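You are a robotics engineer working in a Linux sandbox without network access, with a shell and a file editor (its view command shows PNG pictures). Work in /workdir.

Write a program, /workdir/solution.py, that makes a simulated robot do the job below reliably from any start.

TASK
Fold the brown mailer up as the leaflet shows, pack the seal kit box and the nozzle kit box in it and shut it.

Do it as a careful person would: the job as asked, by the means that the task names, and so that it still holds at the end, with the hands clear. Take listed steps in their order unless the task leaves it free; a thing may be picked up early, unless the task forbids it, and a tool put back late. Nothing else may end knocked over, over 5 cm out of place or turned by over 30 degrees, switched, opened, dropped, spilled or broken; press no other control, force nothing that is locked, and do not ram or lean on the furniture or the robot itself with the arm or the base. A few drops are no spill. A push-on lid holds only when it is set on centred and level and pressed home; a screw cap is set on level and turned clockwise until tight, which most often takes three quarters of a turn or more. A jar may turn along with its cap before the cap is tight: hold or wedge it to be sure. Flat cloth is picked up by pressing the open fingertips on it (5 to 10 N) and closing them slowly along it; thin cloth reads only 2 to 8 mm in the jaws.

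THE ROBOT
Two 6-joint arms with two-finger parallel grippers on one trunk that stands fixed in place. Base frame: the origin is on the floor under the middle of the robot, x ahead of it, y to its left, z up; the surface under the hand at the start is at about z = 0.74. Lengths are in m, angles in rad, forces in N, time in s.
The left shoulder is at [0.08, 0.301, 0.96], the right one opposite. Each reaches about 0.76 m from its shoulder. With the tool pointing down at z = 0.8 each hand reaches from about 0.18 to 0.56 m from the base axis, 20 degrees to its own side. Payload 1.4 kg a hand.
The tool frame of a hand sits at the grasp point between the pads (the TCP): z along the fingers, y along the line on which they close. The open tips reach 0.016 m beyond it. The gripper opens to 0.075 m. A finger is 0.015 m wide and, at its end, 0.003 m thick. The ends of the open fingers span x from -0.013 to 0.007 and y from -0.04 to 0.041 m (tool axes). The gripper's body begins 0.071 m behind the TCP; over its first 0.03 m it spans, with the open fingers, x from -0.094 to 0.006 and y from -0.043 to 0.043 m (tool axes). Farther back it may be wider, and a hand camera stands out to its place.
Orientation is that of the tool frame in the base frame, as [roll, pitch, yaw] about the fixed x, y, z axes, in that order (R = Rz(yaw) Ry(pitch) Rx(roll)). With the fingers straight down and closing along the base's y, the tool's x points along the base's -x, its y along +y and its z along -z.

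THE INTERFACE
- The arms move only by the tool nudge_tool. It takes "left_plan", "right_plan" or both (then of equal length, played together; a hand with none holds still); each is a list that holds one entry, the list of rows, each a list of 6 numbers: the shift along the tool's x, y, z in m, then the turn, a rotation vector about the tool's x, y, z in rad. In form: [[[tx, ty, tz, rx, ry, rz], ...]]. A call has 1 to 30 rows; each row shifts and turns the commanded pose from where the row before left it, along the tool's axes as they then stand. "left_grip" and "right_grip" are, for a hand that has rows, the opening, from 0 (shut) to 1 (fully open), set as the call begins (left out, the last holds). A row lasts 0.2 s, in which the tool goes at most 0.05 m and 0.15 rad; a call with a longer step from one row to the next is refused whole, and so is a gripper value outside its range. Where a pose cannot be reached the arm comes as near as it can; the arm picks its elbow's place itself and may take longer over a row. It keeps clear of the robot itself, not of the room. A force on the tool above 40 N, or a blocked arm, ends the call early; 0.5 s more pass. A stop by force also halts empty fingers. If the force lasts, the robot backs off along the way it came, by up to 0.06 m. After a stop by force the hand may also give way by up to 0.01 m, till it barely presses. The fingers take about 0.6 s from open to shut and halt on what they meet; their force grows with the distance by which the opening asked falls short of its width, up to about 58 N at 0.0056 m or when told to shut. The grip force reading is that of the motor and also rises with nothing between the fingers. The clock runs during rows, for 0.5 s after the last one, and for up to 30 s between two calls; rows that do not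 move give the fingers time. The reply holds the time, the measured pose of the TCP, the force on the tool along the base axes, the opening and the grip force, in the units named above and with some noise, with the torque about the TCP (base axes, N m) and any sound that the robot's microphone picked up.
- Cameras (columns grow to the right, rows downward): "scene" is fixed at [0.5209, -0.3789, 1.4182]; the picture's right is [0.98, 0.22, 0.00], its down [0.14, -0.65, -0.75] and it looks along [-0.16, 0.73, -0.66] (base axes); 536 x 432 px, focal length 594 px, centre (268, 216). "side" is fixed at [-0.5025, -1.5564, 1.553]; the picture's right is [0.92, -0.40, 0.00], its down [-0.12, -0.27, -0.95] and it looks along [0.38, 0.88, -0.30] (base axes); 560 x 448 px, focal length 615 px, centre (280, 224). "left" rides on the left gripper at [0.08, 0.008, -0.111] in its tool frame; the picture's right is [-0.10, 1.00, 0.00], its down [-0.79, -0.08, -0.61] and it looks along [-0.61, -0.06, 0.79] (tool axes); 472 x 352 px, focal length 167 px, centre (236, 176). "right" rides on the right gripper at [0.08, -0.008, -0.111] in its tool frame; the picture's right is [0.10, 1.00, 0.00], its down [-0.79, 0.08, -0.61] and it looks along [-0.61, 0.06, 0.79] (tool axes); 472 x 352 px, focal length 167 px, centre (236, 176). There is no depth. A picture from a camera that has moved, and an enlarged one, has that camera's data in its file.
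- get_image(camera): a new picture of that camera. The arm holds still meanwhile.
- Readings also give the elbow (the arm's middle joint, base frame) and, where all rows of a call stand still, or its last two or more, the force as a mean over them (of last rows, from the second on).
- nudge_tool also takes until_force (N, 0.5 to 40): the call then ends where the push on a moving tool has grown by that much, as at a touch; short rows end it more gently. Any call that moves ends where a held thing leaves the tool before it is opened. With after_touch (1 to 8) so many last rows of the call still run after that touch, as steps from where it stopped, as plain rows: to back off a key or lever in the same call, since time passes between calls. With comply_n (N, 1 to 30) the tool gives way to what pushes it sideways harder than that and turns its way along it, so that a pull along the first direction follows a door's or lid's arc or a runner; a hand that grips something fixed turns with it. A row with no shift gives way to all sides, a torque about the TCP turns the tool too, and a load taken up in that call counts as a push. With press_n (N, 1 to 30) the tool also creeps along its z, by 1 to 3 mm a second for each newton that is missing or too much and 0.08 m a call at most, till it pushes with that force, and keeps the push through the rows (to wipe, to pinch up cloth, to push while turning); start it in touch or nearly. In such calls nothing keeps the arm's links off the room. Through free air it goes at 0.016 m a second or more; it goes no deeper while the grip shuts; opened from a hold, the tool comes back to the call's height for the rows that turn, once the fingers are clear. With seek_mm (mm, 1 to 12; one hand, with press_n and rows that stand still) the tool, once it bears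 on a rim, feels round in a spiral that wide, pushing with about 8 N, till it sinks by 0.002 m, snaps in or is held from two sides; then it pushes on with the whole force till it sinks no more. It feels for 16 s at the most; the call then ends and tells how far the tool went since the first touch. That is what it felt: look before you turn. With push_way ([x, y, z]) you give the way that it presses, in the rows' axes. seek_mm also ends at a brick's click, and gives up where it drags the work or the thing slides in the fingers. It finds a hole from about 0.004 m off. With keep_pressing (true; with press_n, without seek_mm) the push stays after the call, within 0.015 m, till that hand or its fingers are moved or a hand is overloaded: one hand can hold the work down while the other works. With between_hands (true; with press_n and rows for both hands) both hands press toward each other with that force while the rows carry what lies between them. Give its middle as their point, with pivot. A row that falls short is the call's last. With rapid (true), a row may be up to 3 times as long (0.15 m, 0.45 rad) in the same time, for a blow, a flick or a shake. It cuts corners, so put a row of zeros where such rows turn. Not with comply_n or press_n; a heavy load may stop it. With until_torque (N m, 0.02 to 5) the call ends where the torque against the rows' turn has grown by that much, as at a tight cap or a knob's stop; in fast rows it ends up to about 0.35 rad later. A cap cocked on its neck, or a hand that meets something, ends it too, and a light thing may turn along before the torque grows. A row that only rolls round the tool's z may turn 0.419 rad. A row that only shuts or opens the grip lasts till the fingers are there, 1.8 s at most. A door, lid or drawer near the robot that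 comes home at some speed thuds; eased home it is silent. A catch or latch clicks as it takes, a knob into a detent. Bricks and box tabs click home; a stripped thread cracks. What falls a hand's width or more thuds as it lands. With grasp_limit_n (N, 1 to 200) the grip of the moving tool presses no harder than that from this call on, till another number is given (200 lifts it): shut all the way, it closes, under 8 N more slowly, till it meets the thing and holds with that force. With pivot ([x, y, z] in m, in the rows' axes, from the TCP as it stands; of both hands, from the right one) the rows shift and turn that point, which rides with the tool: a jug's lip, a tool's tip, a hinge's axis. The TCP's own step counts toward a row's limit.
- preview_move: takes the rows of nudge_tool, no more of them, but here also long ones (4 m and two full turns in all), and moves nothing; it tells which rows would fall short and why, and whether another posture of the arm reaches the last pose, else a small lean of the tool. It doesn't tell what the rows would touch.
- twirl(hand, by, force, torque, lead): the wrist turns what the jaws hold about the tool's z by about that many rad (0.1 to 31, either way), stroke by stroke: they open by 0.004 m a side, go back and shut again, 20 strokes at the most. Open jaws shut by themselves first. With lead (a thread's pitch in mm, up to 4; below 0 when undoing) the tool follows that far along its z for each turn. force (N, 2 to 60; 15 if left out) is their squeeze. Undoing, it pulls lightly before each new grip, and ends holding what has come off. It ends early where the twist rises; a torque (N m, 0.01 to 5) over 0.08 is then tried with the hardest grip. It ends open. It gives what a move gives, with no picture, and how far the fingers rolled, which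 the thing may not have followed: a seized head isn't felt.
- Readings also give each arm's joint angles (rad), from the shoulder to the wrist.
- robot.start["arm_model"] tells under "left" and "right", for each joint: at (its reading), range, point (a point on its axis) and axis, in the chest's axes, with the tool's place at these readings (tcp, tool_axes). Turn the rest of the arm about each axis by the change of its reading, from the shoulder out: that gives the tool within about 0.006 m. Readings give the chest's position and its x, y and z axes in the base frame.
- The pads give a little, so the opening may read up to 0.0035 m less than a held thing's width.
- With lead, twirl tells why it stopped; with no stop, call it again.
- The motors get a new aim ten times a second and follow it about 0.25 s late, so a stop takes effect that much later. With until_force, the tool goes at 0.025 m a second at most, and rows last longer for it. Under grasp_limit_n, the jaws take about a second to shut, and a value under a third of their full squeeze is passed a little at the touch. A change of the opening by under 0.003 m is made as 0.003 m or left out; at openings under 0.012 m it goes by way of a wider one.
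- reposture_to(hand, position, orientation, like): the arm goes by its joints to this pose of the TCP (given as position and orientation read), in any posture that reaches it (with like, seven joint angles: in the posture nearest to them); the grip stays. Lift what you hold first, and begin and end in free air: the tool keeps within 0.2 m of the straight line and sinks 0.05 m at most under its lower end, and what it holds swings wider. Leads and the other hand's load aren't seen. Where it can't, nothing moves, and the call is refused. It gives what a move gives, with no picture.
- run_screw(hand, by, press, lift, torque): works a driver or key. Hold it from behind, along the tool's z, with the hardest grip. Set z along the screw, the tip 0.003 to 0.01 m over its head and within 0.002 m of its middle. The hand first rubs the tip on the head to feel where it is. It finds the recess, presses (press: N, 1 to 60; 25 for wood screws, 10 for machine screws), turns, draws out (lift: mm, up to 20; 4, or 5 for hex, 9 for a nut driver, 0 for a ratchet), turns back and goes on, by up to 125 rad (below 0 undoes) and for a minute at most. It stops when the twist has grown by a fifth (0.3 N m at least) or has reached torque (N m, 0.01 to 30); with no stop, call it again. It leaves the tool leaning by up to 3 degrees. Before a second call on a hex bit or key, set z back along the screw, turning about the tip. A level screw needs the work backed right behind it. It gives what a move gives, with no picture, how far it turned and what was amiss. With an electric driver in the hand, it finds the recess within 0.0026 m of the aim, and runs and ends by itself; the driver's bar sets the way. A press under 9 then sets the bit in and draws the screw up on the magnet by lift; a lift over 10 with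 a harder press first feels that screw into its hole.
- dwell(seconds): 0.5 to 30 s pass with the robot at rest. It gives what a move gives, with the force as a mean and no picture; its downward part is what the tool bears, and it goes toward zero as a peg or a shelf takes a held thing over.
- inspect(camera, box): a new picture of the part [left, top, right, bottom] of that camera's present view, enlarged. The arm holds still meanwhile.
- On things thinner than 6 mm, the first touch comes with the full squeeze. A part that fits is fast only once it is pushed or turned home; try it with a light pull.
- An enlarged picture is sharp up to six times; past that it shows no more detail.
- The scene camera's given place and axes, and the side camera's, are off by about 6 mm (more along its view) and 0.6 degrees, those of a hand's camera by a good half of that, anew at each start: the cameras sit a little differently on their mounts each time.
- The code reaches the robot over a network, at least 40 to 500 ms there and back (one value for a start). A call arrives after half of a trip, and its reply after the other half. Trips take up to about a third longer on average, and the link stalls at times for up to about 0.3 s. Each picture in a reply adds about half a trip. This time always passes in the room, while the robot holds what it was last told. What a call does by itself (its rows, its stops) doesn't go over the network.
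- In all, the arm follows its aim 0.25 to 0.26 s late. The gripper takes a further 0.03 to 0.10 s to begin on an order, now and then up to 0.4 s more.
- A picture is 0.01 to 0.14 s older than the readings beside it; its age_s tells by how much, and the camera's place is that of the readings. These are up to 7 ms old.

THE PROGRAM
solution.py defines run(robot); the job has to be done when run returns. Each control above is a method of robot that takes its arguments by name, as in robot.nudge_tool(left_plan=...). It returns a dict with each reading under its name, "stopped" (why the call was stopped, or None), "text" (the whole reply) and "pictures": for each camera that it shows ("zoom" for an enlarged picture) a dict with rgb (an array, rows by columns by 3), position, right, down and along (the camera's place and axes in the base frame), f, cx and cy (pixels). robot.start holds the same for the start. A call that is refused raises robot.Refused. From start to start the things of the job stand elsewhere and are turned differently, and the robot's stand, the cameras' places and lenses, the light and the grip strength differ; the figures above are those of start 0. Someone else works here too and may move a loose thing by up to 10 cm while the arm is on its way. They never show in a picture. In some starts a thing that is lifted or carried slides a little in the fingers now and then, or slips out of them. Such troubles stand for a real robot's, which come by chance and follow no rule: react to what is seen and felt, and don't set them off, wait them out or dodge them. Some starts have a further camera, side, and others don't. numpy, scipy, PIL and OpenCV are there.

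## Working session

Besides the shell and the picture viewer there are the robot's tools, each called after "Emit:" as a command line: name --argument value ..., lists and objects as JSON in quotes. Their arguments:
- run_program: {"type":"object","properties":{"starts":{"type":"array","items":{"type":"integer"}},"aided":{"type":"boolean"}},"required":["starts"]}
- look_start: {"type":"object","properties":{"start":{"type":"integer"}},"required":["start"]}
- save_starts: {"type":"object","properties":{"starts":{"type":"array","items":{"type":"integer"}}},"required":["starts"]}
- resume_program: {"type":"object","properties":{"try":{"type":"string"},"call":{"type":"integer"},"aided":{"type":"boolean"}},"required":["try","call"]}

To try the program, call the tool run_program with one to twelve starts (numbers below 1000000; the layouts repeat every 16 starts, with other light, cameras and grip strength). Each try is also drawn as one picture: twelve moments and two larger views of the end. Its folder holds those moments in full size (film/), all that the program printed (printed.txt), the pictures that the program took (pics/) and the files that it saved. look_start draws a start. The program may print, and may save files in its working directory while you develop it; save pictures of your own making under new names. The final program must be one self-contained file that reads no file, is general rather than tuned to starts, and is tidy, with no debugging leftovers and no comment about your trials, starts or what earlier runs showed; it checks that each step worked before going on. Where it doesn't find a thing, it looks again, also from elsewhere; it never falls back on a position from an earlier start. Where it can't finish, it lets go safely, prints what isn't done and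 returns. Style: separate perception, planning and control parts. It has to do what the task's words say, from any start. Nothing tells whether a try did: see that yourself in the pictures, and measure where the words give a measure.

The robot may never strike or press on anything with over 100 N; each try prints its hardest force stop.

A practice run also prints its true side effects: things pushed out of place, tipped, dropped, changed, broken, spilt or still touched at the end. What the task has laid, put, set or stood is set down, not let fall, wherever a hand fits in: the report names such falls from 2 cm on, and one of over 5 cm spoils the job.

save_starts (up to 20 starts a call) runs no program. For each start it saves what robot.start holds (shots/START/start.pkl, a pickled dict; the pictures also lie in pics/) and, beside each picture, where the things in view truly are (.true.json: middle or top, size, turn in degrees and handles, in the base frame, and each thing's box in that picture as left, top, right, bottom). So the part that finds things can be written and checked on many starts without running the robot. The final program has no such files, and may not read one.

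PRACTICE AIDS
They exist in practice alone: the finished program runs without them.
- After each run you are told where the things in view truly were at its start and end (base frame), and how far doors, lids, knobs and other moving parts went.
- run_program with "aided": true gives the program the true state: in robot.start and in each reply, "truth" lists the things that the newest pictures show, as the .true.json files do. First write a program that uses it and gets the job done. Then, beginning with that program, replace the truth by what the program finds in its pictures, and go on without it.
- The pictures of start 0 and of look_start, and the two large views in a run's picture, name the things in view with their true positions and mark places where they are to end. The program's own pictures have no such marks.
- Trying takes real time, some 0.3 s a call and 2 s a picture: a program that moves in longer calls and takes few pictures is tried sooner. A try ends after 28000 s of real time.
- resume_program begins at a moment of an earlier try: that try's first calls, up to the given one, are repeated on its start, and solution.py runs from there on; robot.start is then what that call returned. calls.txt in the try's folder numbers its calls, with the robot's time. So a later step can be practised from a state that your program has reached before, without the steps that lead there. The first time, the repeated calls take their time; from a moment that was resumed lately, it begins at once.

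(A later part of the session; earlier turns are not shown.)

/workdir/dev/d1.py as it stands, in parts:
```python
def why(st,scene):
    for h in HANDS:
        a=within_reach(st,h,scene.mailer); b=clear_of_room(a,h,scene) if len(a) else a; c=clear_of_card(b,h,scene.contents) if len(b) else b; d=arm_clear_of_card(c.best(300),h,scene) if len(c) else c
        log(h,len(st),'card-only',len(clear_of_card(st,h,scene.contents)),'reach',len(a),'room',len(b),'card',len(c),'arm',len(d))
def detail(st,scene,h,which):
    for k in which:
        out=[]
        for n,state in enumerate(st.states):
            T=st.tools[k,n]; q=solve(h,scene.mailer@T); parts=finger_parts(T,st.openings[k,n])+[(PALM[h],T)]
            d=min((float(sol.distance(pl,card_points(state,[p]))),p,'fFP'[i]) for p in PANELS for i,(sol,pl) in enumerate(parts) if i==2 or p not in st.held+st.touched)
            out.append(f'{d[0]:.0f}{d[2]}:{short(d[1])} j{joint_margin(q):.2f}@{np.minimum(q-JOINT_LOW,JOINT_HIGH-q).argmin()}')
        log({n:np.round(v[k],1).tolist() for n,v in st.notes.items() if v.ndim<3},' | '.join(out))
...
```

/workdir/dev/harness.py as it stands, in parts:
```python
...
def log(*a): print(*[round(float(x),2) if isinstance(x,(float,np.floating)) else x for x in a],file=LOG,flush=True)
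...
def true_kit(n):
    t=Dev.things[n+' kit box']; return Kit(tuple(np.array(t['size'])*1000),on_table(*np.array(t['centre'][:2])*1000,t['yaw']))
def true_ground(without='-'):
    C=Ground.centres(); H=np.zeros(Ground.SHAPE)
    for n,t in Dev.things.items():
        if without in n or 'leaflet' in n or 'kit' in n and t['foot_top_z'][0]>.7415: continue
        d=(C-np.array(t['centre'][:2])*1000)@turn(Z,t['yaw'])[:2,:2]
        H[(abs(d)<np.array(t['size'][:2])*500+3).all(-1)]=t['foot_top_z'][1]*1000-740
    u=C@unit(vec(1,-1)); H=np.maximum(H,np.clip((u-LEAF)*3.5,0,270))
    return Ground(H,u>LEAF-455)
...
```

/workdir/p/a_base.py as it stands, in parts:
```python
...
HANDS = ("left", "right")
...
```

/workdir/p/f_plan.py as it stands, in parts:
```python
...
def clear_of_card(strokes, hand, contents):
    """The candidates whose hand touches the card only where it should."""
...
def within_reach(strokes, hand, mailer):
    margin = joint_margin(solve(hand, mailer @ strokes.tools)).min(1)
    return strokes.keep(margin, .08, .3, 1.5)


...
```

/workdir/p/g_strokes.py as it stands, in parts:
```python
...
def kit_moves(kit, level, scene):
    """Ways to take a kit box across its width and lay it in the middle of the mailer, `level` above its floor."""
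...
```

```bash
cd /workdir && cat p/h_control.py p/j_job.py
```

```text
# ======================================================================================
# Control
# ======================================================================================

@dataclass
class Way:
    """A true pose for a hand in the base frame, with the force that its point `at` is to exert there and a moment (N mm)."""
    tool: np.ndarray
    force: np.ndarray = field(default_factory=lambda: np.zeros(3))
    at: np.ndarray = field(default_factory=lambda: np.zeros(3))
    moment: np.ndarray = field(default_factory=lambda: np.zeros(3))

    def toward(self, other, t):
        return Way(blend(self.tool, other.tool, t), self.force + t * (other.force - self.force),
                   self.at + t * (other.at - self.at), self.moment + t * (other.moment - self.moment))


class Arms:
    """Moves the hands along true poses and keeps the newest readings."""
    MOST_LEAD = (95, 18)    # a command farther ahead of the hand than this counts as a blocked arm

    def __init__(self, robot):
        self.robot, self.reading, self.clicks = robot, robot.start, 0
        self.models = {hand: ArmModel(hand, inverse(self.read(hand)) @ picture_pose(robot.start["pictures"][hand]))
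                       for hand in HANDS}
        self.aim = {hand: self.read(hand) for hand in HANDS}
        self.last = {hand: Way(self.tool(hand)) for hand in HANDS}

    def call(self, name, **arguments):
        try:
            reply = getattr(self.robot, name)(**arguments)
        except self.robot.Refused as reason:
            raise Trouble(f"{name} was refused: {reason}") from None
        self.clicks += sum("click" in line for line in reply["text"].splitlines() if line.startswith("heard"))
        if "left_position" in reply:
            self.reading = reply
        return reply

    def read(self, hand):
        axes = Rotation.from_euler("xyz", self.reading[hand + "_orientation"]).as_matrix()
        return pose(np.multiply(self.reading[hand + "_position"], 1000), axes) @ pose(TCP_TO_TIP * Z)

    def joints(self, hand):
        return solve(hand, self.read(hand))

    def tool(self, hand):
        return self.models[hand].tool(self.joints(hand))

    def opening(self, hand):
        return self.reading[hand + "_gripper_width"] * 1000

    def points(self, hand):
        """Points on the hand where it is, and on the arm both there and where it is told to go."""
        here, told = (arm_points(arm_parts(hand, solve(hand, tool), self.opening(hand))) for tool in (self.tool(hand), self.aim[hand]))
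        return here[0], np.vstack([here[1], told[1]])

    def wait(self, seconds):
        self.call("dwell", seconds=seconds)

    def move(self, ways, step=8, swing=7, rest=0, openings=None, **options):
        """Leads each hand through its list of ways, by `step` mm and `swing` degrees a row at the most."""
        rows = {hand: [] for hand in ways}
        for number in range(max(map(len, ways.values()))):
            goals = {hand: path[min(number, len(path) - 1)] for hand, path in ways.items()}
            count = 1 + int(max(max(*np.divide(apart(self.last[hand].tool, goal.tool), (step, swing)),
                                    np.linalg.norm(goal.force - self.last[hand].force) / 5) for hand, goal in goals.items()))
            for hand, goal in goals.items():
                rows[hand] += [self.last[hand].toward(goal, (k + 1) / count) for k in range(count)]
                self.last[hand] = goal
        rows = {hand: path + path[-1:] * rest for hand, path in rows.items()}
        grips = {hand + "_grip": float(np.clip(width / FULL_OPENING, 0, 1)) for hand, width in (openings or {}).items()}
        done, total, stops = 0, max(map(len, rows.values())), 0
        while done < total:
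            plans = {hand + "_plan": [[self.row(hand, way) for way in path[done:done + 30]]] for hand, path in rows.items()}
            reply = self.call("nudge_tool", **plans, **(grips if done == 0 else {}), **options)
            for hand in HANDS:
                if reply["stopped"] or f"{hand} hand out of reach" in reply["text"]:
                    self.aim[hand] = self.read(hand)
            short = max(map(float, re.findall(r"short by ([0-9.]+) m", reply["text"])), default=0)
            if not reply["stopped"] and short > .012:
                self.last = {hand: Way(self.tool(hand)) for hand in HANDS}
                raise Trouble("an arm could not follow its way")
            if not reply["stopped"]:
                done += 30
            elif "left the tool" in reply["stopped"] and stops < 3:
                done, total, stops = done + int(re.search(r"row (\d+)", reply["stopped"])[1]) - 1, total + 1, stops + 1
                rows = {hand: (rows.get(hand, []) + [self.last[hand]] * total)[:total] for hand in HANDS}
            else:
                self.last = {hand: Way(self.tool(hand)) for hand in HANDS}
                raise Trouble(f"a move ended early: {reply['stopped']}")

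    def row(self, hand, way):
        """The next row of a plan: the step of the commanded TCP toward this way."""
        to_tcp = pose(-TCP_TO_TIP * Z)
        q = self.models[hand].command(way.tool)
        lead = give(hand, q, way.force, way.at, way.moment)
        lead /= max(1, *np.divide(apart(forward(hand, q), forward(hand, q + lead)), self.MOST_LEAD))
        goal = forward(hand, np.clip(q + lead, JOINT_LOW + (.02, .02, .3, .02, .02, .02), JOINT_HIGH - .02))
        change = inverse(self.aim[hand] @ to_tcp) @ goal @ to_tcp
        shift, swing = place_of(change), to_rotvec(change)
        shift, swing = shift * 49 / max(np.linalg.norm(shift), 49), swing * .149 / max(np.linalg.norm(swing), .149)
        self.aim[hand] = self.aim[hand] @ to_tcp @ pose(shift, from_rotvec(swing)) @ inverse(to_tcp)
        return [*(shift / 1000).tolist(), *swing.tolist()]

    def grip(self, hand, opening, force=200, rest=3):
        self.move({hand: [self.last[hand]]}, rest=rest, openings={hand: opening}, grasp_limit_n=force)

    def travel(self, hand, goal, opening, scene, load=None):
        """Takes a hand through free air to a pose. Its opening changes on the way, unless it carries a load."""
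        def router(width):
            return Router(hand, width, scene, self.points(OTHER[hand]), load)

        def withdraw(width):
            corners = router(width).way_out(solve(hand, self.last[hand].tool))
            if len(corners) > 1:
                self.move({hand: [Way(forward(hand, q)) for q in corners[1:]]}, step=12)

        withdraw(self.opening(hand))
        if not load and abs(opening - self.opening(hand)) > 3:
            withdraw(max(opening, self.opening(hand)))
            self.grip(hand, opening, rest=2)
        through, arrive = router(opening).route(solve(hand, self.last[hand].tool), solve(hand, goal))
        self.move({hand: thin_out(list(through), 25, 7)}, step=25)
        if len(arrive) > 1:
            self.move({hand: [Way(tool) for tool in arrive[1:]]}, step=10)


def thin_out(tools, step, swing):
    """Ways through just as many of the poses as keep them within a row of each other."""
    kept = [tools[0]]
    for before, tool in zip(tools, tools[1:]):
        if max(np.divide(apart(kept[-1], tool), (step, swing))) >= 1 and kept[-1] is not before:
            kept.append(before)
    return [Way(tool) for tool in kept + [tools[-1]]]


def picture_pose(picture):
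    u, _, v = np.linalg.svd(np.c_[picture["right"], picture["down"], picture["along"]])
    return pose(np.multiply(picture["position"], 1000), u @ v)


# ======================================================================================
# The job
# ======================================================================================

PARKED = {hand: pose((270, -MIRROR[hand] * 360, 1000), TOOL_DOWN) for hand in HANDS}


class Job:
    def __init__(self, arms, scene):
        self.arms, self.scene = arms, scene

    def park(self, *hands):
        for hand in hands:
            if apart(self.arms.last[hand].tool, PARKED[hand])[0] > 5:
                self.arms.travel(hand, PARKED[hand], self.arms.opening(hand), self.scene)

    def roll_up(self, roll, wait=10, squeeze=9, press=22):
        arms, mailer = self.arms, self.scene.mailer
        _, hand, stroke = choose([(roll, roll.strokes(self.scene.angles))], self.scene)
        notes = stroke.first_notes()
        log('roll', roll.flap, hand, notes, stroke.cost)

        def way(lean, opening, height=0.0, force=press, pull=0.0):
            tool, pin = roll.tool(notes, lean, opening, height)
            return Way(mailer @ tool, -force * Z - pull * mailer[:3, :3] @ PANELS[roll.flap].out, pin)

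        roll = replace(roll, rest=self.scene.angles[roll.flap])
        self.park(OTHER[hand])
        arms.travel(hand, way(-3.5, FULL_OPENING, 12).tool, FULL_OPENING, self.scene)
        for _ in range(7):
            flat = roll.rest < 8
            leans = (-3.5, 0, 3, 6, 10, 18, 26, min(34, roll.lean)) if flat else np.linspace(0, roll.lean, 7)
            arms.move({hand: [way(leans[0], FULL_OPENING, force=0), way(leans[0], FULL_OPENING)]}, step=5)
            ways = [way(lean, roll.opening(lean, roll.carried(lean)) - 3, pull=3) for lean in leans]
            arms.move({hand: ways[:1]}, rest=5, openings={hand: 48 if flat else 0}, grasp_limit_n=squeeze)
            w0 = arms.opening(hand)
            arms.move({hand: ways[1:]}, swing=2.5 if flat else 4.5, rest=1)
            self.tips(hand, f'rest {roll.rest:.0f} w0 {w0:.1f}')
            bend = roll.carried(leans[-1]) if arms.opening(hand) > 50 or not flat else 0
            if bend - leans[-1] > 40 and roll.end > 120:
                arms.move({hand: [way(roll.lean, BOARD)]}, step=10, rest=2, grasp_limit_n=2 * squeeze)
                if arms.opening(hand) < 20:
                    bend = roll.end
            if bend >= roll.end:
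                arms.wait(wait)
                self.snap('held')
            arms.move({hand: [way(leans[-1] * .9, FULL_OPENING, 0, press / 2)]}, step=15, rest=1, openings={hand: FULL_OPENING},
                      grasp_limit_n=200)
            arms.move({hand: [way(leans[-1] * .6, FULL_OPENING, 0, 4), way(leans[-1] * .3, FULL_OPENING, 6, 0)]})
            roll = replace(roll, rest=max(roll.rest, sprung_back(bend) * (1 if bend >= roll.end else .85)))
            if bend >= roll.end:
                break
        self.scene.angles[roll.flap] = roll.rest
        self.look()
        self.snap('released')

    def hold_down(self, hand, hold, press=14):
        tool, at = self.scene.mailer @ hold.tools[0, 0], hold.notes["at"][0]
        self.arms.travel(hand, pose(10 * Z) @ tool, hold.openings[0, 0], self.scene)
        self.arms.move({hand: [Way(tool, at=at), Way(tool, -press * Z, at)]}, step=5)

    def hold_wall(self, hand, hold):
        tool = self.scene.mailer @ hold.tools[0, 0]
        self.arms.travel(hand, tool @ pose(-40 * Z), hold.openings[0, 0], self.scene)
        self.arms.move({hand: [Way(tool)]})
        self.arms.grip(hand, 0, 40, rest=5)
        self.arms.move({hand: [Way(tool, -8 * Z)]})

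    def release_wall(self, hand):
        tool = self.arms.last[hand].tool
        self.arms.move({hand: [Way(tool)]}, rest=1)
        self.arms.grip(hand, 22)
        self.arms.move({hand: [Way(tool @ pose(-40 * Z))]})

    def let_go(self, hand):
        tool = self.arms.last[hand].tool
        self.arms.move({hand: [Way(tool), Way(pose(10 * Z) @ tool)]})

    def sweep(self, sweep, spots, wait=10, beyond=10, watch=0, press=0, hold_force=14):
        arms, mailer, start = self.arms, self.scene.mailer, sweep.angles[sweep.flap]
        strokes = sweep.strokes()
        hand, stroke, hold = choose_pair(strokes, pins(spots, strokes.states[1::2]), self.scene)
        notes = {name: values[0] for name, values in stroke.notes.items()}
        log('sweep', sweep.flap, hand, notes['spot'], notes['follow'], 'z', notes['axes'][:3, 2], 'x', notes['axes'][:3, 0], stroke.cost, 'hold', place_of(hold.tools[0, 0]), hold.tools[0, 0, :3, 0], hold.cost)

        def way(angle, gap=0.0):
            return Way(mailer @ sweep.tool(notes, angle, gap), mailer[:3, :3] @ sweep.force(notes, angle))

        self.park(*HANDS)
        self.hold_down(OTHER[hand], hold, hold_force)
        arms.travel(hand, way(start, 8).tool, 0, self.scene)
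        self.info('ready')
        path = np.linspace(start, sweep.end + beyond, 13)
        for part in np.array_split(path, watch or 1):
            arms.move({hand: [way(angle) for angle in part]}, step=5)
            if watch: self.snap(f'{part[-1]:.0f}')
        if press:
            self.snap('over')
            normal = unit(mailer[:3, :3] @ sweep.normal(sweep.end) - 3 * Z)
            arms.move({hand: [Way(way(sweep.end + 8).tool, press * normal)]}, rest=4)
            arms.move({hand: [Way(way(sweep.end).tool, press * .6 * normal)]})
        arms.wait(wait)
        self.snap('held')
        back = [Way(way(angle).tool) for angle in np.linspace(sweep.end, sprung_back(sweep.end), 4)]
        arms.move({hand: back + [Way(way(sprung_back(sweep.end), 8).tool)]}, step=5)
        self.scene.angles[sweep.flap] = sprung_back(sweep.end)
        self.look()
        self.snap('released')
        self.let_go(OTHER[hand])

    def hoist(self, watch=0):
        arms, mailer, hoist = self.arms, self.scene.mailer, Hoist(dict(self.scene.angles))
        strokes = hoist.strokes(0) + hoist.strokes(12) + hoist.strokes(-10)
        spots = [(s * x, y, BOARD, (x - 130) / 20 - y / 100) for s in (1, -1) for x in (130, 138) for y in (-32, -18)]
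        hand, stroke, hold = choose_pair(strokes, pins(spots, strokes.states[6:10]), self.scene)
        notes = stroke.first_notes()
        log('hoist', hand, notes, stroke.cost, 'hold', place_of(hold.tools[0, 0]), hold.tools[0, 0, :3, 0], hold.tools[0, 0, :3, 2], hold.cost)
        stations = hoist.stations(notes["lean"])
        ways = [Way(mailer @ hoist.tool(notes, station), mailer[:3, :3] @ hoist.force(station), (TUCK_END - TUCK_Y - hoist.DEPTH) * Z) for station in stations]
        self.park(*HANDS)
        self.hold_down(OTHER[hand], hold, 18)
        arms.travel(hand, mailer @ stroke.tools[0, 0], stroke.openings[0, 0], self.scene)
        arms.move({hand: ways[:1]})
        arms.grip(hand, 0, rest=4)
        if arms.opening(hand) < .8 and 'DRY' not in globals():
            raise Trouble("the tuck flap is not in the hand")
        for k in range(1, len(ways)):
            arms.move({hand: ways[k:k + 1]}, step=10, swing=5)
            if watch and k in (1, 3, 5, 7, 8): self.snap(str(stations[k][:3]))
            if k == hoist.FARTHEST:
                arms.wait(10)
        arms.grip(hand, stroke.openings[0, -1])
        arms.move({hand: [Way(mailer @ stroke.tools[0, -1])]})
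        self.scene.angles.update(back=82, lid=0, tuck=0)
        self.let_go(OTHER[hand])
        self.look()
        self.snap('released')

    def stand_wall(self, wall):
        arms, mailer = self.arms, self.scene.mailer
        side, hand, stroke = choose([(side, ear_holds(wall, side, self.scene.angles)) for side in SIDES], self.scene)
        above, grip, half, upright, away = mailer @ stroke.tools[0]
        log('stand', wall, side, hand, stroke.first_notes(), stroke.cost)
        self.park(OTHER[hand])
        arms.travel(hand, above, stroke.openings[0, 0], self.scene)
        arms.move({hand: [Way(grip)]})
        arms.grip(hand, 0, 40, rest=5)
        self.snap('on', ('scene',))
        arms.move({hand: [Way(grip, -4 * Z), Way(half, -4 * Z), Way(upright, -4 * Z)]}, swing=4, rest=5)
        self.snap('upright', ('scene',))
        arms.move({hand: [Way(upright)]})
        arms.grip(hand, stroke.openings[0, -1])
        arms.move({hand: [Way(away)]})
        self.scene.angles.update(stroke.states[-1], **{wall: 87})
        self.snap('up')

    def wrap_side(self, side, watch=()):
        arms, mailer, wrap = self.arms, self.scene.mailer, Wrap(side, dict(self.scene.angles))
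        strokes = wrap.strokes()
        hand, stroke, hold = choose_pair(strokes, wall_pinches(strokes.states[2::3]), self.scene, until=-1)
        notes = stroke.first_notes()
        log('wrap', side, hand, notes, stroke.cost, 'hold', place_of(hold.tools[0, 0]), hold.tools[0, 0, :3, 0], hold.tools[0, 0, :3, 2], hold.cost)
        self.park(*HANDS)
        self.hold_wall(OTHER[hand], hold)
        clicks = arms.clicks
        arms.travel(hand, mailer @ stroke.tools[0, 0], 0, self.scene)
        arms.move({hand: [Way(mailer @ stroke.tools[0, 1])]})
        for k, station in enumerate(wrap.stations()):
            tool, opening = wrap.tool(notes, station)
            arms.move({hand: [Way(mailer @ tool, mailer[:3, :3] @ wrap.force(station))]}, step=9, rest=int(station[1] > 140),
                      openings={hand: opening}, grasp_limit_n=200)
            if k in (13, 15,): self.snap(str(np.round(station[:2])), watch)
        arms.grip(hand, 0, 25)
        self.snap('pinched', watch)
        self.scene.angles.update(wrap.state(station))
        self.release_wall(OTHER[hand])
        self.park(OTHER[hand])
        pinch = inverse(mailer) @ arms.tool(hand)
        for angle, moment in ((0, 0), (3, 800), (6, 1400), (9, 1600), (12, 1700), (15, 1800), (18, 1900)):
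            if arms.clicks > clicks:
                break
            arms.move({hand: [Way(mailer @ wrap.rolled(pinch, angle), -10 * Z, moment=-SIDES[side] * moment * mailer[:3, 1])]}, swing=2, rest=2)
        arms.move({hand: [Way(arms.tool(hand))]}, rest=2, openings={hand: arms.opening(hand) + 14}, grasp_limit_n=200)
        self.snap('open', watch)
        arms.move({hand: [Way(arms.last[hand].tool @ pose(-85 * Z))]})
        self.look()

    def press_ridge(self, side):
        holds = pins([(SIDES[side] * 83, y, 67, abs(y) / 50) for y in (0, -10, 10)], [self.scene.angles])
        holds.cost += 2 * (1 - np.abs(holds.tools[:, 0, 0, 0]))
        _, hand, hold = choose([(side, holds)], self.scene)
        self.park(OTHER[hand])
        self.hold_down(hand, hold, 16)
        self.arms.wait(1)
        self.tips(hand, 'ridge')
        self.snap('ridge', ('scene',))
        self.let_go(hand)
        self.look()

    def pack(self, kit, level):
        arms, scene = self.arms, self.scene
        _, hand, move = choose([(kit, kit_moves(kit, level, scene))], scene)
        above, grasp, _, placed, released, _ = scene.mailer @ move.tools[0]
        log('pack', hand, move.first_notes(), move.cost)
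        self.park(OTHER[hand])
        arms.travel(hand, above, FULL_OPENING, scene)
        arms.move({hand: [Way(grasp)]}, rest=1)
        arms.grip(hand, 0, 20, rest=6)
        self.tips(hand, 'grasped')
        arms.move({hand: [Way(pose(30 * Z) @ grasp)]}, rest=3)
        self.tips(hand, 'lifted')
        arms.travel(hand, pose((70 - level) * Z) @ placed, kit.size[1], scene, (kit.solid(), inverse(grasp) @ kit.place))
        arms.move({hand: [Way(pose(4 * Z) @ placed), Way(placed, -2 * Z)]}, step=6, rest=2)
        self.snap('placed', ('scene',))
        arms.move({hand: [Way(placed)]}, rest=3, openings={hand: move.openings[0, 4]})
        arms.move({hand: [Way(pose((75 - level) * Z) @ placed)]})
        kit.place = placed @ inverse(grasp) @ kit.place
        scene.contents = np.vstack([scene.contents, apply(inverse(scene.mailer) @ kit.place, kit.solid().points)])

    def lead(self, routes, watch=()):
        """Takes the mailer by its front wall along the first of the routes that an arm can follow."""
        arms, start = self.arms, self.scene.mailer
        places, hand, hold = choose_hold(routes, self.scene)
        above, grip, (upright, away) = *hold.tools[0, :2], start @ hold.tools[0, -2:]
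        log('lead', hand, hold.first_notes(), hold.cost)
        self.park(OTHER[hand])
        arms.travel(hand, start @ above, hold.openings[0, 0], self.scene)
        arms.move({hand: [Way(start @ grip)]})
        arms.grip(hand, 0, 40, rest=5)
        for k, part in enumerate(np.split(places, watch)):
            arms.move({hand: [Way(start @ place @ grip) for place in part]}, step=10, swing=4, rest=3)
            if watch: self.snap(f'part {k}', ('scene',))
        self.scene.mailer = start @ places[-1]
        arms.move({hand: [Way(upright, -3 * Z)]}, swing=4, rest=3)
        arms.move({hand: [Way(upright)]})
        arms.grip(hand, hold.openings[0, 0])
        arms.move({hand: [Way(away)]})
        self.snap('led')
        self.look()

    def carry(self, goal):
        start = self.scene.mailer
        self.lead([[inverse(start) @ blend(start, goal, t) for t in np.linspace(0, part, 6)] for part in (1, .7, .5, .3)])

    def rock(self, side):
        self.lead([[rocked(side, part * most) for part in (0, .25, .5, .75, 1, .75, .5, .25, 0)] for most in (56, 48, 42)], (5,))
        self.scene.angles[side + " outer"] = max(self.scene.angles[side + " outer"], 15)
```

```bash
cd /workdir && cat dev/harness.py dev/e16.py dev/dbg.py dev/d1.py b.py dry.py sh.py lg.sh; cat dev/e6.py dev/e13.py dev/e15.py
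```

```text
# ---------------- development harness (aided) ----------------
import pickle,base64,zlib,time,traceback
np.set_printoptions(precision=1,suppress=True,linewidth=200,legacy='1.25')
LOG=open('log.txt','w')
def log(*a): print(*[round(float(x),2) if isinstance(x,(float,np.floating)) else x for x in a],file=LOG,flush=True)
TNAME={'front wall':'front','back wall':'back','lid':'lid','tuck flap':'tuck'}
for _s in SIDES: TNAME.update({f'{_s} front ear':f'{_s} front ear',f'{_s} back ear':f'{_s} back ear',f'{_s} outer wall':f'{_s} outer',f'{_s} wall top':f'{_s} top',f'{_s} inner wall':f'{_s} inner',f'{_s} lid wing':f'{_s} wing'})
def short(n): return ''.join(w[0] for w in n.split()) if ' ' in n else n
class Dev:
    c=(0,70,80); half=210; n=0; k=0; things={}; tilt=0; cams={}
_call=Arms.call
def call(self,name,**kw):
    r=_call(self,name,**kw); Dev.n+=1
    extra=[l for l in r['text'].split('\n') if not l.startswith(('time','left_','right_','chest','stops so')) and 'joints allow' not in l]
    if extra and name in('nudge_tool','dwell'): log('   !',Dev.n,' | '.join(extra)[:300])
    return r
Arms.call=call
def absorb(truth,scene):
    pts=[];M=None
    for t in truth:
        n=t['name']
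        if n=='brown mailer': M=t
        elif n[13:] in TNAME:
            p=TNAME[n[13:]]; scene.angles[p]=t['now']
            if p in('front','back','left outer','right outer','left top','right top','lid','tuck'): pts.append((p,np.array(t['pivot'])*1000))
        elif 'mailer' not in n and 'centre' in t: Dev.things[n if 'kit' in n else n+str(np.round(t['centre'][:2],2))]=t
    if M is None: return
    P=panel_poses(scene.angles); Dev.tilt=M['tilt']
    A=np.array([[0,0,0]]+[apply(P[p],PANELS[p].pivot) for p,_ in pts]); B=np.array([np.array(M['centre'])*1000]+[b for _,b in pts])
    x=least_squares(lambda x:np.r_[(apply(on_table(*x),A)-B)[:,:2].ravel(),wrap(x[2]-M['yaw'])],[*B[0,:2],M['yaw']],loss='soft_l1').x
    scene.mailer=on_table(*x)
def true_kit(n):
    t=Dev.things[n+' kit box']; return Kit(tuple(np.array(t['size'])*1000),on_table(*np.array(t['centre'][:2])*1000,t['yaw']))
def true_ground(without='-'):
    C=Ground.centres(); H=np.zeros(Ground.SHAPE)
    for n,t in Dev.things.items():
        if without in n or 'leaflet' in n or 'kit' in n and t['foot_top_z'][0]>.7415: continue
        d=(C-np.array(t['centre'][:2])*1000)@turn(Z,t['yaw'])[:2,:2]
        H[(abs(d)<np.array(t['size'][:2])*500+3).all(-1)]=t['foot_top_z'][1]*1000-740
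    u=C@unit(vec(1,-1)); H=np.maximum(H,np.clip((u-LEAF)*3.5,0,270))
    return Ground(H,u>LEAF-455)
LEAF=630
def look(self):
    tr=[]
    for c in Dev.cams: tr+=self.arms.call('get_image',camera=c)['truth']
    T,f,W,H=Dev.cams['scene']; d=apply(inverse(T)@self.scene.mailer,vec(0,30,50)); u=vec(W,H)/2+f*d[:2]/d[2]; hw=f*150/d[2]
    tr+=self.arms.call('inspect',camera='scene',box=[int(max(0,u[0]-hw)),int(max(0,u[1]-hw*.8)),int(min(W,u[0]+hw)),int(min(H,u[1]+hw*.8))])['truth']
    absorb(tr,self.scene); self.scene.ground=true_ground()
def info(self,lab=''):
    a=self.arms; Mi=inverse(self.scene.mailer)
    log(f'[{Dev.n}]',lab,*[f"{h[0].upper()} {place_of(Mi@a.tool(h))} err{Mi[:3,:3]@place_of(a.tool(h)-a.last[h].tool)} F{Mi[:3,:3]@a.reading[h+'_contact_force']} w{a.opening(h):.1f}" for h in HANDS if a.tool(h)[2,3]<990])
def snap(self,lab,cams=('side',),c=None,half=None):
    c,half=c or Dev.c,half or Dev.half
    self.info(lab); sc=Scene(self.scene.mailer,{},None); tr=[]
    for cam in cams:
        if cam in HANDS: r=self.arms.call('get_image',camera=cam); im=r['pictures'][cam]['rgb']
        else:
            T,f,W,H=Dev.cams[cam]; d=apply(inverse(T)@self.scene.mailer,vec(*c)); u=vec(W,H)/2+f*d[:2]/d[2]; hw=f*half/d[2]
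            r=self.arms.call('inspect',camera=cam,box=[int(max(0,u[0]-hw)),int(max(0,u[1]-hw*.8)),int(min(W,u[0]+hw)),int(min(H,u[1]+hw*.8))]); im=r['pictures']['zoom']['rgb']
        im=cv2.resize(im,(480,384),interpolation=cv2.INTER_AREA); cv2.putText(im,f'{Dev.n} {lab}',(4,18),0,.6,(255,255,0),2)
        cv2.imwrite(f's{Dev.k:03d}.png',im[...,::-1]); Dev.k+=1; tr+=r.get('truth',[])
    absorb(tr,sc); D=inverse(self.scene.mailer)@sc.mailer
    log('      ',f'dM={np.r_[place_of(D)[:2],yaw_of(D)]} tilt={Dev.tilt}',' '.join(f'{short(k)}={v:.0f}' for k,v in sc.angles.items() if abs(v)>.9))
def save(self,name):
    a=self.arms
    pickle.dump(dict(n=Dev.n,things=Dev.things,cams=Dev.cams,aim=a.aim,last={h:w.__dict__ for h,w in a.last.items()},models={h:m.__dict__ for h,m in a.models.items()},
        mailer=self.scene.mailer,angles=self.scene.angles,contents=self.scene.contents,w={h:a.opening(h) for h in HANDS}),open(name+'.st','wb'))
    M=self.scene.mailer; log('SAVED',name,'call',Dev.n,'mailer',np.r_[place_of(M)[:2],yaw_of(M)])
Job.look,Job.info,Job.snap,Job.save=look,info,snap,save
def setup(robot):
    if STATE:
        d=pickle.loads(zlib.decompress(base64.b64decode(STATE))); a=Arms.__new__(Arms); a.robot,a.reading,a.clicks=robot,robot.start,0
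        Dev.n,Dev.things,Dev.cams=d['n'],d['things'],d['cams']; a.aim=d['aim']; a.last={h:Way(**w) for h,w in d['last'].items()}; a.models={}
        for h,m in d['models'].items(): a.models[h]=ArmModel(h,None); a.models[h].__dict__.update(m)
        j=Job(a,Scene(d['mailer'],d['angles'],true_ground(),d['contents']))
        if 'left_position' not in a.reading: a.wait(.5)
        return j
    a=Arms(robot)
    for h in HANDS:
        x,cp,cR=map(np.array,MODELS[h]); x[6:9]*=1000; x[11:13]*=1000; x[19:22]*=1000
        a.models[h]=ArmModel(h,pose(cp*1000-16*Z,cR)); a.models[h].values=x; a.last[h]=Way(a.tool(h))
    Dev.cams={k:(picture_pose(p),p['f'],p['rgb'].shape[1],p['rgb'].shape[0]) for k,p in robot.start['pictures'].items() if k not in HANDS}
    s=Scene(None,dict.fromkeys(PANELS,0.),None); absorb(robot.start['truth'],s); s.ground=true_ground()
    return Job(a,s)
def run(robot):
    j=setup(robot); t=time.time()
    try: main(j)
    except Exception as e: log('ABORT',traceback.format_exc()[-500:] if not isinstance(e,Trouble) else e); j.snap('abort',('side','scene'))
    log('took',time.time()-t)
def zoom(self,lab,cam,c,half):
    """close view round mailer-frame point c, with any camera"""
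    if cam in HANDS:
        T=self.arms.models[cam].camera(self.arms.joints(cam)); f,W,H=167,472,352
    else: T,f,W,H=Dev.cams[cam]
    d=apply(inverse(T)@self.scene.mailer,vec(*c)); u=vec(W,H)/2+f*d[:2]/d[2]; hw=f*half/d[2]
    r=self.arms.call('inspect',camera=cam,box=[int(max(0,u[0]-hw)),int(max(0,u[1]-hw*.8)),int(min(W,u[0]+hw)),int(min(H,u[1]+hw*.8))]); im=r['pictures']['zoom']['rgb']
    im=cv2.resize(im,(480,384),interpolation=cv2.INTER_AREA); cv2.putText(im,f'{Dev.n} {lab}',(4,18),0,.6,(255,255,0),2)
    cv2.imwrite(f's{Dev.k:03d}.png',im[...,::-1]); Dev.k+=1
    log('      ',' '.join(f"{short(TNAME[t['name'][13:]])}={t['now']:.1f}" for t in r.get('truth',[]) if t['name'][13:] in TNAME and abs(t['now'])>.5))
Job.zoom=zoom
def tips(self,hand,lab=''):
    a=self.arms; T=inverse(self.scene.mailer)@a.tool(hand); w=a.opening(hand)
    log(f'[{Dev.n}]',lab,'tips',apply(T,(0,w/2,0)),apply(T,(0,-w/2,0)),'z',T[:3,2]*57.3,'w',w,'g',a.reading[hand+'_grasp_force'],'F',np.array(a.reading[hand+'_contact_force']))
Job.tips=tips
def peek(self,hand,target,places):
    """move hand so that its camera is at one of the places (mailer frame) and sees target"""
    a=self.arms; axes,lean=attitudes(60); mount=a.models[hand].mount
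    p,w=(v.astype(int) for v in grid(range(len(places)),range(len(axes))))
    cam=vec(*places)[p]; tools=pose(cam-apply(axes[w],place_of(mount)),axes[w])
    d=unit(((vec(*target)-cam)[:,None]@(tools@mount)[:,:3,:3])[:,0]); ok=(d[:,2]>.8)&(d[:,1]<.12)
    s=Strokes(tools[:,None],75,[self.scene.angles],p*.3+(1-d[:,2]))[ok]; s=within_reach(s,hand,self.scene.mailer)
    r=Router(hand,75.,self.scene,a.points(OTHER[hand])); c=r.clearance(solve(hand,self.scene.mailer@s.tools[:,0])); s=s[c>16].best(1)
    log('peek',ok.sum(),(c>16).sum(),place_of(s.tools[0,0]@mount))
    a.travel(hand,self.scene.mailer@s.tools[0,0],75,self.scene)
Job.peek=peek
def main(j):
    Dev.c,Dev.half=(0,0,50),150
    for n,level in(('seal',0),('nozzle',20)):
        k=true_kit(n); log(k.size,Dev.things[n+' kit box']); j.scene.ground=true_ground(n+' kit'); j.pack(k,level); j.park(*HANDS); j.look(); j.snap(n,('scene',))
    j.save('packed')
def why(st,scene):
    for h in HANDS:
        a=within_reach(st,h,scene.mailer); b=clear_of_room(a,h,scene) if len(a) else a; c=clear_of_card(b,h,scene.contents) if len(b) else b; d=arm_clear_of_card(c.best(300),h,scene) if len(c) else c
        log(h,len(st),'card-only',len(clear_of_card(st,h,scene.contents)),'reach',len(a),'room',len(b),'card',len(c),'arm',len(d))
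def detail(st,scene,h,which):
    for k in which:
        out=[]
        for n,state in enumerate(st.states):
            T=st.tools[k,n]; q=solve(h,scene.mailer@T); parts=finger_parts(T,st.openings[k,n])+[(PALM[h],T)]
            d=min((float(sol.distance(pl,card_points(state,[p]))),p,'fFP'[i]) for p in PANELS for i,(sol,pl) in enumerate(parts) if i==2 or p not in st.held+st.touched)
            out.append(f'{d[0]:.0f}{d[2]}:{short(d[1])} j{joint_margin(q):.2f}@{np.minimum(q-JOINT_LOW,JOINT_HIGH-q).argmin()}')
        log({n:np.round(v[k],1).tolist() for n,v in st.notes.items() if v.ndim<3},' | '.join(out))
def why(st,scene):
    for h in HANDS:
        a=within_reach(st,h,scene.mailer); b=clear_of_room(a,h,scene) if len(a) else a; c=clear_of_card(b,h,scene.contents) if len(b) else b; d=arm_clear_of_card(c.best(300),h,scene) if len(c) else c
        log(h,len(st),'card-only',len(clear_of_card(st,h,scene.contents)),'reach',len(a),'room',len(b),'card',len(c),'arm',len(d))
def detail(st,scene,h,which):
    for k in which:
        out=[]
        for n,state in enumerate(st.states):
            T=st.tools[k,n]; q=solve(h,scene.mailer@T); parts=finger_parts(T,st.openings[k,n])+[(PALM[h],T)]
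            d=min((float(sol.distance(pl,card_points(state,[p]))),p,'fFP'[i]) for p in PANELS for i,(sol,pl) in enumerate(parts) if i==2 or p not in st.held+st.touched)
            out.append(f'{d[0]:.0f}{d[2]}:{short(d[1])} j{joint_margin(q):.2f}@{np.minimum(q-JOINT_LOW,JOINT_HIGH-q).argmin()}')
        log({n:np.round(v[k],1).tolist() for n,v in st.notes.items() if v.ndim<3},' | '.join(out))
def main(j):
    w=Wrap('left',dict(j.scene.angles)); s=w.strokes(); sc=j.scene
    o=feasible(s,'left',sc); log(o.cost,o.notes); detail(o,sc,'left',range(2))
    spots=[(x,y,3,(x+20)/150) for x in(30,50,65) for y in(-38,-20,0,20)]+[(x,y,z,0) for x,z in ((120,18),(140,26)) for y in(-30,0,30)]
    h=pins(spots,s.states[2::3]); why(h,sc); h=feasible(h,'right',sc)
    for k in range(3):
      for u in (-1,7,5):
        parts=arm_parts('right',solve('right',sc.mailer@h.tools[:,0]),h.openings[:,0]); g=arm_gap(parts,swept_points(o[k:k+1],'left',sc.mailer,u)); i=g.argmax(); log(k,u,g[i],h.tools[i,0,:3,3],h.tools[i,0,:3,2],h.tools[i,0,:3,0],h.cost[i])
#!/usr/bin/env python3
"""b.py EXP [state] : p/*.py + dev/harness.py + dev/EXP.py -> solution.py"""
import sys,pickle,base64,zlib,py_compile,glob,os
src=''.join(open(f).read() for f in sorted(glob.glob('/workdir/p/[a-z]_*.py')))
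S=pickle.load(open('/workdir/w/models.pkl','rb')); st=int(os.environ.get('ST',9))
src+='MODELS='+repr({h:[a.tolist() for a in S[st,h]] for h in('left','right')})+'\n'
src+='STATE='+(repr(base64.b64encode(zlib.compress(open(sys.argv[2],'rb').read()))) if len(sys.argv)>2 else 'None')+'\n'
open('/workdir/solution.py','w').write(src+open('/workdir/dev/harness.py').read()+open(f'/workdir/dev/{sys.argv[1]}.py').read()); py_compile.compile('/workdir/solution.py',doraise=True)
#!/usr/bin/env python3
"""kinematic dry run of solution.py (card does not move unless EXPECT sets it)"""
import sys,pickle,os
os.chdir('/tmp'); exec(compile(open('/workdir/solution.py').read(),'/workdir/solution.py','exec'))
sys.path.insert(0,'/workdir/w'); import truth
class Fake:
    class Refused(Exception): pass
    def __init__(s,st):
        s.start=pickle.load(open(f'/workdir/shots/{st}/start.pkl','rb')); s.start['truth']=list(truth.things(st).values()); s.w={h:.075 for h in HANDS}
        s.c={h:pose(np.array(s.start[h+'_position'])*1000,Rotation.from_euler('xyz',s.start[h+'_orientation']).as_matrix()) for h in HANDS}
        if STATE:
            d=pickle.loads(zlib.decompress(base64.b64decode(STATE))); s.c={h:d['aim'][h]@pose(-16*Z) for h in HANDS}; s.w={h:w/1000 for h,w in d['w'].items()}; s.start.update(s.rep())
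    def rep(s):
        r={'truth':[],'stopped':None,'text':'time','pictures':{k:{'rgb':np.zeros((10,10,3),'u1')} for k in('zoom','left','right','scene','side')}}
        for h in HANDS: r.update({h+'_position':place_of(s.c[h])/1000,h+'_orientation':Rotation.from_matrix(s.c[h][:3,:3]).as_euler('xyz'),h+'_contact_force':[0,0,0],h+'_moment':[0,0,0],h+'_gripper_width':s.w[h],h+'_grasp_force':0})
        return r
    def nudge_tool(s,**k):
        for h in HANDS:
            if h+'_grip' in k: s.w[h]=k[h+'_grip']*.075
            for row in k.get(h+'_plan',[[]])[0]: s.c[h]=s.c[h]@pose(np.array(row[:3])*1000,from_rotvec(row[3:]))
        return s.rep()
    def __getattr__(s,n): return lambda **k: s.rep()
DRY=True
run(Fake(int(os.environ.get('ST',9))))
print(''.join(l for l in open('/tmp/log.txt') if not l.startswith(('[','     '))))
#!/usr/bin/env python3
import sys,glob,cv2,numpy as np
d=sorted(glob.glob('/workdir/runs/*'))[-1]; print(d)
try: print(open(d+'/log.txt').read()[-9000:])
except Exception as e: print(e)
f=sorted(glob.glob(d+'/s[0-9]*.png')); n=int(sys.argv[1]) if len(sys.argv)>1 else 4
if len(sys.argv)>2: f=eval('f['+sys.argv[2]+']')
if f:
    ims=[cv2.imread(x) for x in f]; ims+=[ims[0]*0]*(-len(ims)%n)
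    im=np.vstack([np.hstack(ims[i:i+n]) for i in range(0,len(ims),n)]); k=min(1,1500/max(im.shape[:2]))
    cv2.imwrite('/workdir/w/a.png',cv2.resize((255*(im/255.)**.8).astype('u1'),None,fx=k,fy=k,interpolation=cv2.INTER_AREA))
#!/bin/bash
d=$(ls -d /workdir/runs/* | tail -1); echo $d; grep -v "options" $d/log.txt | sed -E 's/ (L|R) \[[^]]*\] err\[[^]]*\] F\[[^]]*\] w[0-9.]*//g' | awk '/^\[/{printf "%s",$0; next}{print}' | sed -E 's/ +/ /g' | cut -c1-${1:-170}
def main(j):
    Dev.c,Dev.half=(0,0,60),190
    for w,y in(('front',-104),('back',104)):
        j.sweep(Sweep(w,((60,y),(-60,y),(25,y),(-25,y)),148,dict(j.scene.angles)),[(s*x,yy,3,0) for s in(1,-1) for x in(130,140) for yy in(-32,-18,0,18,32)],beyond=0,press=18,hold_force=18); j.look(); j.save(w)
    Dev.c,Dev.half=(0,0,60),150
    j.carry(on_table(400,-15,-92)); j.save('carried')
    for name in ('left back ear','right back ear','right front ear','left front ear'):
        s=SIDES[name.split()[0]]; y=-1 if 'front' in name else 1
        spots=[(-s*x,yy,3,x/200) for x in(35,55,70) for yy in (-20,-5,10)]
        j.sweep(Sweep(name,((s*122,63*y),(s*122,70*y)),140,dict(j.scene.angles)),spots); j.look()
    j.park(*HANDS); j.save('ears')
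    Dev.c,Dev.half=(0,0,70),220
    j.rock('left'); j.rock('right'); j.save('rocked')
    Dev.c,Dev.half=(-90,0,50),130
    j.stand_wall('back'); j.park(*HANDS); j.look(); j.save('stood')
    j.wrap_side('left',[(x,y,3,(x+20)/150) for x in(30,50) for y in(-38,-20,0,20)],('scene',)); j.park(*HANDS); j.snap('side',('side','scene')); j.save('left')
def main(j):
    Dev.c,Dev.half=(0,0,70),220
    j.rock('left'); j.rock('right')
    Dev.c,Dev.half=(-90,0,50),130
    j.stand_wall('back'); j.park(*HANDS); j.look(); j.save('stood'); Dev.k=20
    arms,mailer,wrap=j.arms,j.scene.mailer,Wrap('left',dict(j.scene.angles))
    def see(l): j.zoom(l,'right',(-76,0,14),40); j.tips('left')
    strokes=wrap.strokes(); spots=[(x,y,3,(x+20)/150) for x in(30,50) for y in(-38,-20,0,20)]
    hand,stroke,hold=choose_pair(strokes,pins(spots,strokes.states[2::3]),j.scene); notes=stroke.first_notes(); log(notes)
    j.hold_down(OTHER[hand],hold)
    arms.travel(hand,mailer@stroke.tools[0,0],0,j.scene); arms.move({hand:[Way(mailer@stroke.tools[0,1])]})
    for k,station in enumerate(wrap.stations()):
        tool,opening=wrap.tool(notes,station)
        arms.move({hand:[Way(mailer@tool,mailer[:3,:3]@wrap.force(station))]},step=9,openings={hand:opening},grasp_limit_n=200)
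        if k in(9,11,13): j.snap(str(station[1]),('scene',))
        if k==14:
            j.scene.angles.update(wrap.state(station)); j.let_go('right')
            j.peek('right',(-80,0,3),[(x,y,z) for z in(90,110,130,150) for x in(60,90,120) for y in(0,-30,30)]); j.save('f150')
        if k>=14: see(str(station[1]))
    arms.move({hand:[Way(mailer@tool,-5*Z)]},openings={hand:0},rest=4,grasp_limit_n=30); see('pinch'); j.save('pinch')
    c=vec(-89.5,0,65)
    for a in(7,14,20):
        arms.move({'left':[Way(mailer@pose(c)@turn(Y,a)@pose(-c)@tool,-6*Z)]},rest=2,swing=2.5); see(str(a))
    for w in(18,24,34): arms.grip('left',w); see(f'w{w}')
def main(j):
    for side,s in SIDES.items():
        Dev.c,Dev.half=(90*s,0,50),130
        j.wrap_side(side,('scene',)); j.press_ridge(side); j.park(*HANDS); j.look(); j.save(side)
    j.snap('done',('scene','side'),(0,0,60),170)
```

```bash
cd /workdir && cat dev/dbg.py > dev/d1.py && cat >> dev/d1.py <<'E'
def main(j):
    sc=j.scene; log(sc.angles)
    for n,level in(('seal',0),('nozzle',20)):
        k=true_kit(n); sc.ground=true_ground(n+' kit'); s=kit_moves(k,level,sc); why(s,sc)
        for h in HANDS:
            a=within_reach(s,h,sc.mailer); log(h,[(int(f),int(p),int(t)) for f,p,t in zip(*a.notes.values())])
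            a=clear_of_card(s,h,sc.contents); log(' card',[(int(f),int(p),int(t)) for f,p,t in zip(*a.notes.values())])
        detail(s,sc,'left',[22,23,68,69,10,34])
E
./b.py d1 runs/059_start9/right.st && ./dry.py
```

```text
{'floor': 0.0, 'front': 89.5, 'back': 89.3, 'lid': 2.6, 'tuck': -0.4, 'left front ear': 89.4, 'left back ear': 89.4, 'left wing': 0.1, 'left outer': 89.6, 'left top': 94.7, 'left inner': 84.6, 'right front ear': 89.4, 'right back ear': 89.4, 'right wing': -0.1, 'right outer': 89.6, 'right top': 89.0, 'right inner': 90.3}
left 92 card-only 12 reach 9 room 8 card 0 arm 0
right 92 card-only 12 reach 0 room 0 card 0 arm 0
left [(180, -55, 180), (180, -50, 180), (180, -45, 180), (180, -40, 180), (180, -35, 180), (180, -30, 180), (180, -25, 180), (180, -20, 180), (180, -15, 180)]
 card [(0, -5, 0), (0, -5, 180), (0, 0, 0), (0, 0, 180), (0, 5, 0), (0, 5, 180), (180, -5, 0), (180, -5, 180), (180, 0, 0), (180, 0, 180), (180, 5, 0), (180, 5, 180)]
right []
 card [(0, -5, 0), (0, -5, 180), (0, 0, 0), (0, 0, 180), (0, 5, 0), (0, 5, 180), (180, -5, 0), (180, -5, 180), (180, 0, 0), (180, 0, 180), (180, 5, 0), (180, 5, 180)]
{'flip': 0.0, 'pitch': 0.0, 'turn': 0.0} 11f:lw j-0.89@5 | 13f:lw j-0.89@5 | 6f:tuck j0.18@3 | 7f:lid j0.25@3 | 4f:lid j0.25@3 | 3f:tuck j0.18@3
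{'flip': 0.0, 'pitch': 0.0, 'turn': 180.0} 11f:lw j-0.89@5 | 13f:lw j-0.89@5 | 6F:tuck j-0.11@5 | 7F:lid j-0.11@5 | 4F:lid j-0.11@5 | 3F:tuck j-0.11@5
{'flip': 180.0, 'pitch': 0.0, 'turn': 0.0} 48F:back j-0.10@3 | 48F:back j-0.10@3 | 6F:tuck j-0.11@5 | 7F:lid j-0.11@5 | 4F:lid j-0.11@5 | 3F:tuck j-0.11@5
{'flip': 180.0, 'pitch': 0.0, 'turn': 180.0} 48F:back j-0.10@3 | 48F:back j-0.10@3 | 6f:tuck j0.18@3 | 7f:lid j0.25@3 | 4f:lid j0.25@3 | 3f:tuck j0.18@3
{'flip': 0.0, 'pitch': -30.0, 'turn': 0.0} 48F:back j-0.94@5 | 44f:lw j-0.94@5 | 5f:tuck j0.53@3 | 7f:lid j0.58@4 | 4f:lid j0.58@4 | 2f:tuck j0.53@3
{'flip': 0.0, 'pitch': 30.0, 'turn': 0.0} 11f:lw j-0.88@5 | 26P:lw j-0.88@5 | 6f:lid j-0.33@3 | -8f:rbe j-0.20@3 | -9F:rfe j-0.20@3 | 3f:lid j-0.33@3
left 92 card-only 60 reach 4 room 0 card 0 arm 0
right 92 card-only 60 reach 15 room 3 card 3 arm 1
left [(0, -55, 0), (0, -50, 0), (0, -45, 0), (0, -40, 0)]
 card [(0, -55, 0), (0, -55, 180), (0, -50, 0), (0, -50, 180), (0, -45, 0), (0, -45, 180), (0, -40, 0), (0, -40, 180), (0, -35, 0), (0, -35, 180), (0, -30, 0), (0, -30, 180), (0, -25, 0), (0, -25, 180), (0, -20, 0), (0, -20, 180), (0, -15, 0), (0, -15, 180), (0, -10, 0), (0, -10, 180), (0, -5, 0), (0, -5, 180), (0, 0, 0), (0, 0, 180), (0, 5, 0), (0, 5, 180), (0, 10, 0), (0, 10, 180), (0, 15, 0), (0, 15, 180), (180, -55, 0), (180, -55, 180), (180, -50, 0), (180, -50, 180), (180, -45, 0), (180, -45, 180), (180, -40, 0), (180, -40, 180), (180, -35, 0), (180, -35, 180), (180, -30, 0), (180, -30, 180), (180, -25, 0), (180, -25, 180), (180, -20, 0), (180, -20, 180), (180, -15, 0), (180, -15, 180), (180, -10, 0), (180, -10, 180), (180, -5, 0), (180, -5, 180), (180, 0, 0), (180, 0, 180), (180, 5, 0), (180, 5, 180), (180, 10, 0), (180, 10, 180), (180, 15, 0), (180, 15, 180)]
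right [(0, -55, 180), (0, -50, 180), (0, -45, 180), (0, -40, 180), (0, -35, 180), (0, -30, 180), (0, -25, 180), (0, -20, 180), (0, -15, 180), (0, -10, 180), (0, -5, 180), (0, 0, 180), (0, 5, 180), (0, 10, 180), (180, 10, 0)]
 card [(0, -55, 0), (0, -55, 180), (0, -50, 0), (0, -50, 180), (0, -45, 0), (0, -45, 180), (0, -40, 0), (0, -40, 180), (0, -35, 0), (0, -35, 180), (0, -30, 0), (0, -30, 180), (0, -25, 0), (0, -25, 180), (0, -20, 0), (0, -20, 180), (0, -15, 0), (0, -15, 180), (0, -10, 0), (0, -10, 180), (0, -5, 0), (0, -5, 180), (0, 0, 0), (0, 0, 180), (0, 5, 0), (0, 5, 180), (0, 10, 0), (0, 10, 180), (0, 15, 0), (0, 15, 180), (180, -55, 0), (180, -55, 180), (180, -50, 0), (180, -50, 180), (180, -45, 0), (180, -45, 180), (180, -40, 0), (180, -40, 180), (180, -35, 0), (180, -35, 180), (180, -30, 0), (180, -30, 180), (180, -25, 0), (180, -25, 180), (180, -20, 0), (180, -20, 180), (180, -15, 0), (180, -15, 180), (180, -10, 0), (180, -10, 180), (180, -5, 0), (180, -5, 180), (180, 0, 0), (180, 0, 180), (180, 5, 0), (180, 5, 180), (180, 10, 0), (180, 10, 180), (180, 15, 0), (180, 15, 180)]
{'flip': 0.0, 'pitch': 0.0, 'turn': 0.0} 42f:lid j-0.10@3 | 40f:rw j-0.10@3 | 8f:tuck j0.18@3 | 9P:lid j0.24@3 | 6f:lid j0.24@3 | 5f:tuck j0.18@3
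{'flip': 0.0, 'pitch': 0.0, 'turn': 180.0} 42f:lid j-0.10@3 | 40f:rw j-0.10@3 | 8P:tuck j-0.11@5 | 9F:lid j-0.11@5 | 6F:lid j-0.11@5 | 5F:tuck j-0.11@5
{'flip': 180.0, 'pitch': 0.0, 'turn': 0.0} 40F:tuck j-0.70@5 | 40F:lid j-0.70@5 | 8P:tuck j-0.11@5 | 9F:lid j-0.11@5 | 6F:lid j-0.11@5 | 5F:tuck j-0.11@5
{'flip': 180.0, 'pitch': 0.0, 'turn': 180.0} 40F:tuck j-0.70@5 | 40F:lid j-0.70@5 | 8f:tuck j0.18@3 | 9P:lid j0.24@3 | 6f:lid j0.24@3 | 5f:tuck j0.18@3
{'flip': 0.0, 'pitch': -30.0, 'turn': 0.0} 40f:lid j-0.10@2 | 40f:lid j-0.10@2 | 6P:tuck j0.53@3 | 9f:lid j0.57@3 | 5f:lid j0.57@3 | 4f:tuck j0.53@3
{'flip': 0.0, 'pitch': 30.0, 'turn': 0.0} 48F:back j-0.34@3 | 48F:back j-0.29@3 | 8f:lid j-0.33@3 | -8F:ri j-0.23@3 | -8F:ri j-0.23@3 | 5f:lid j-0.33@3
took 2.2
```

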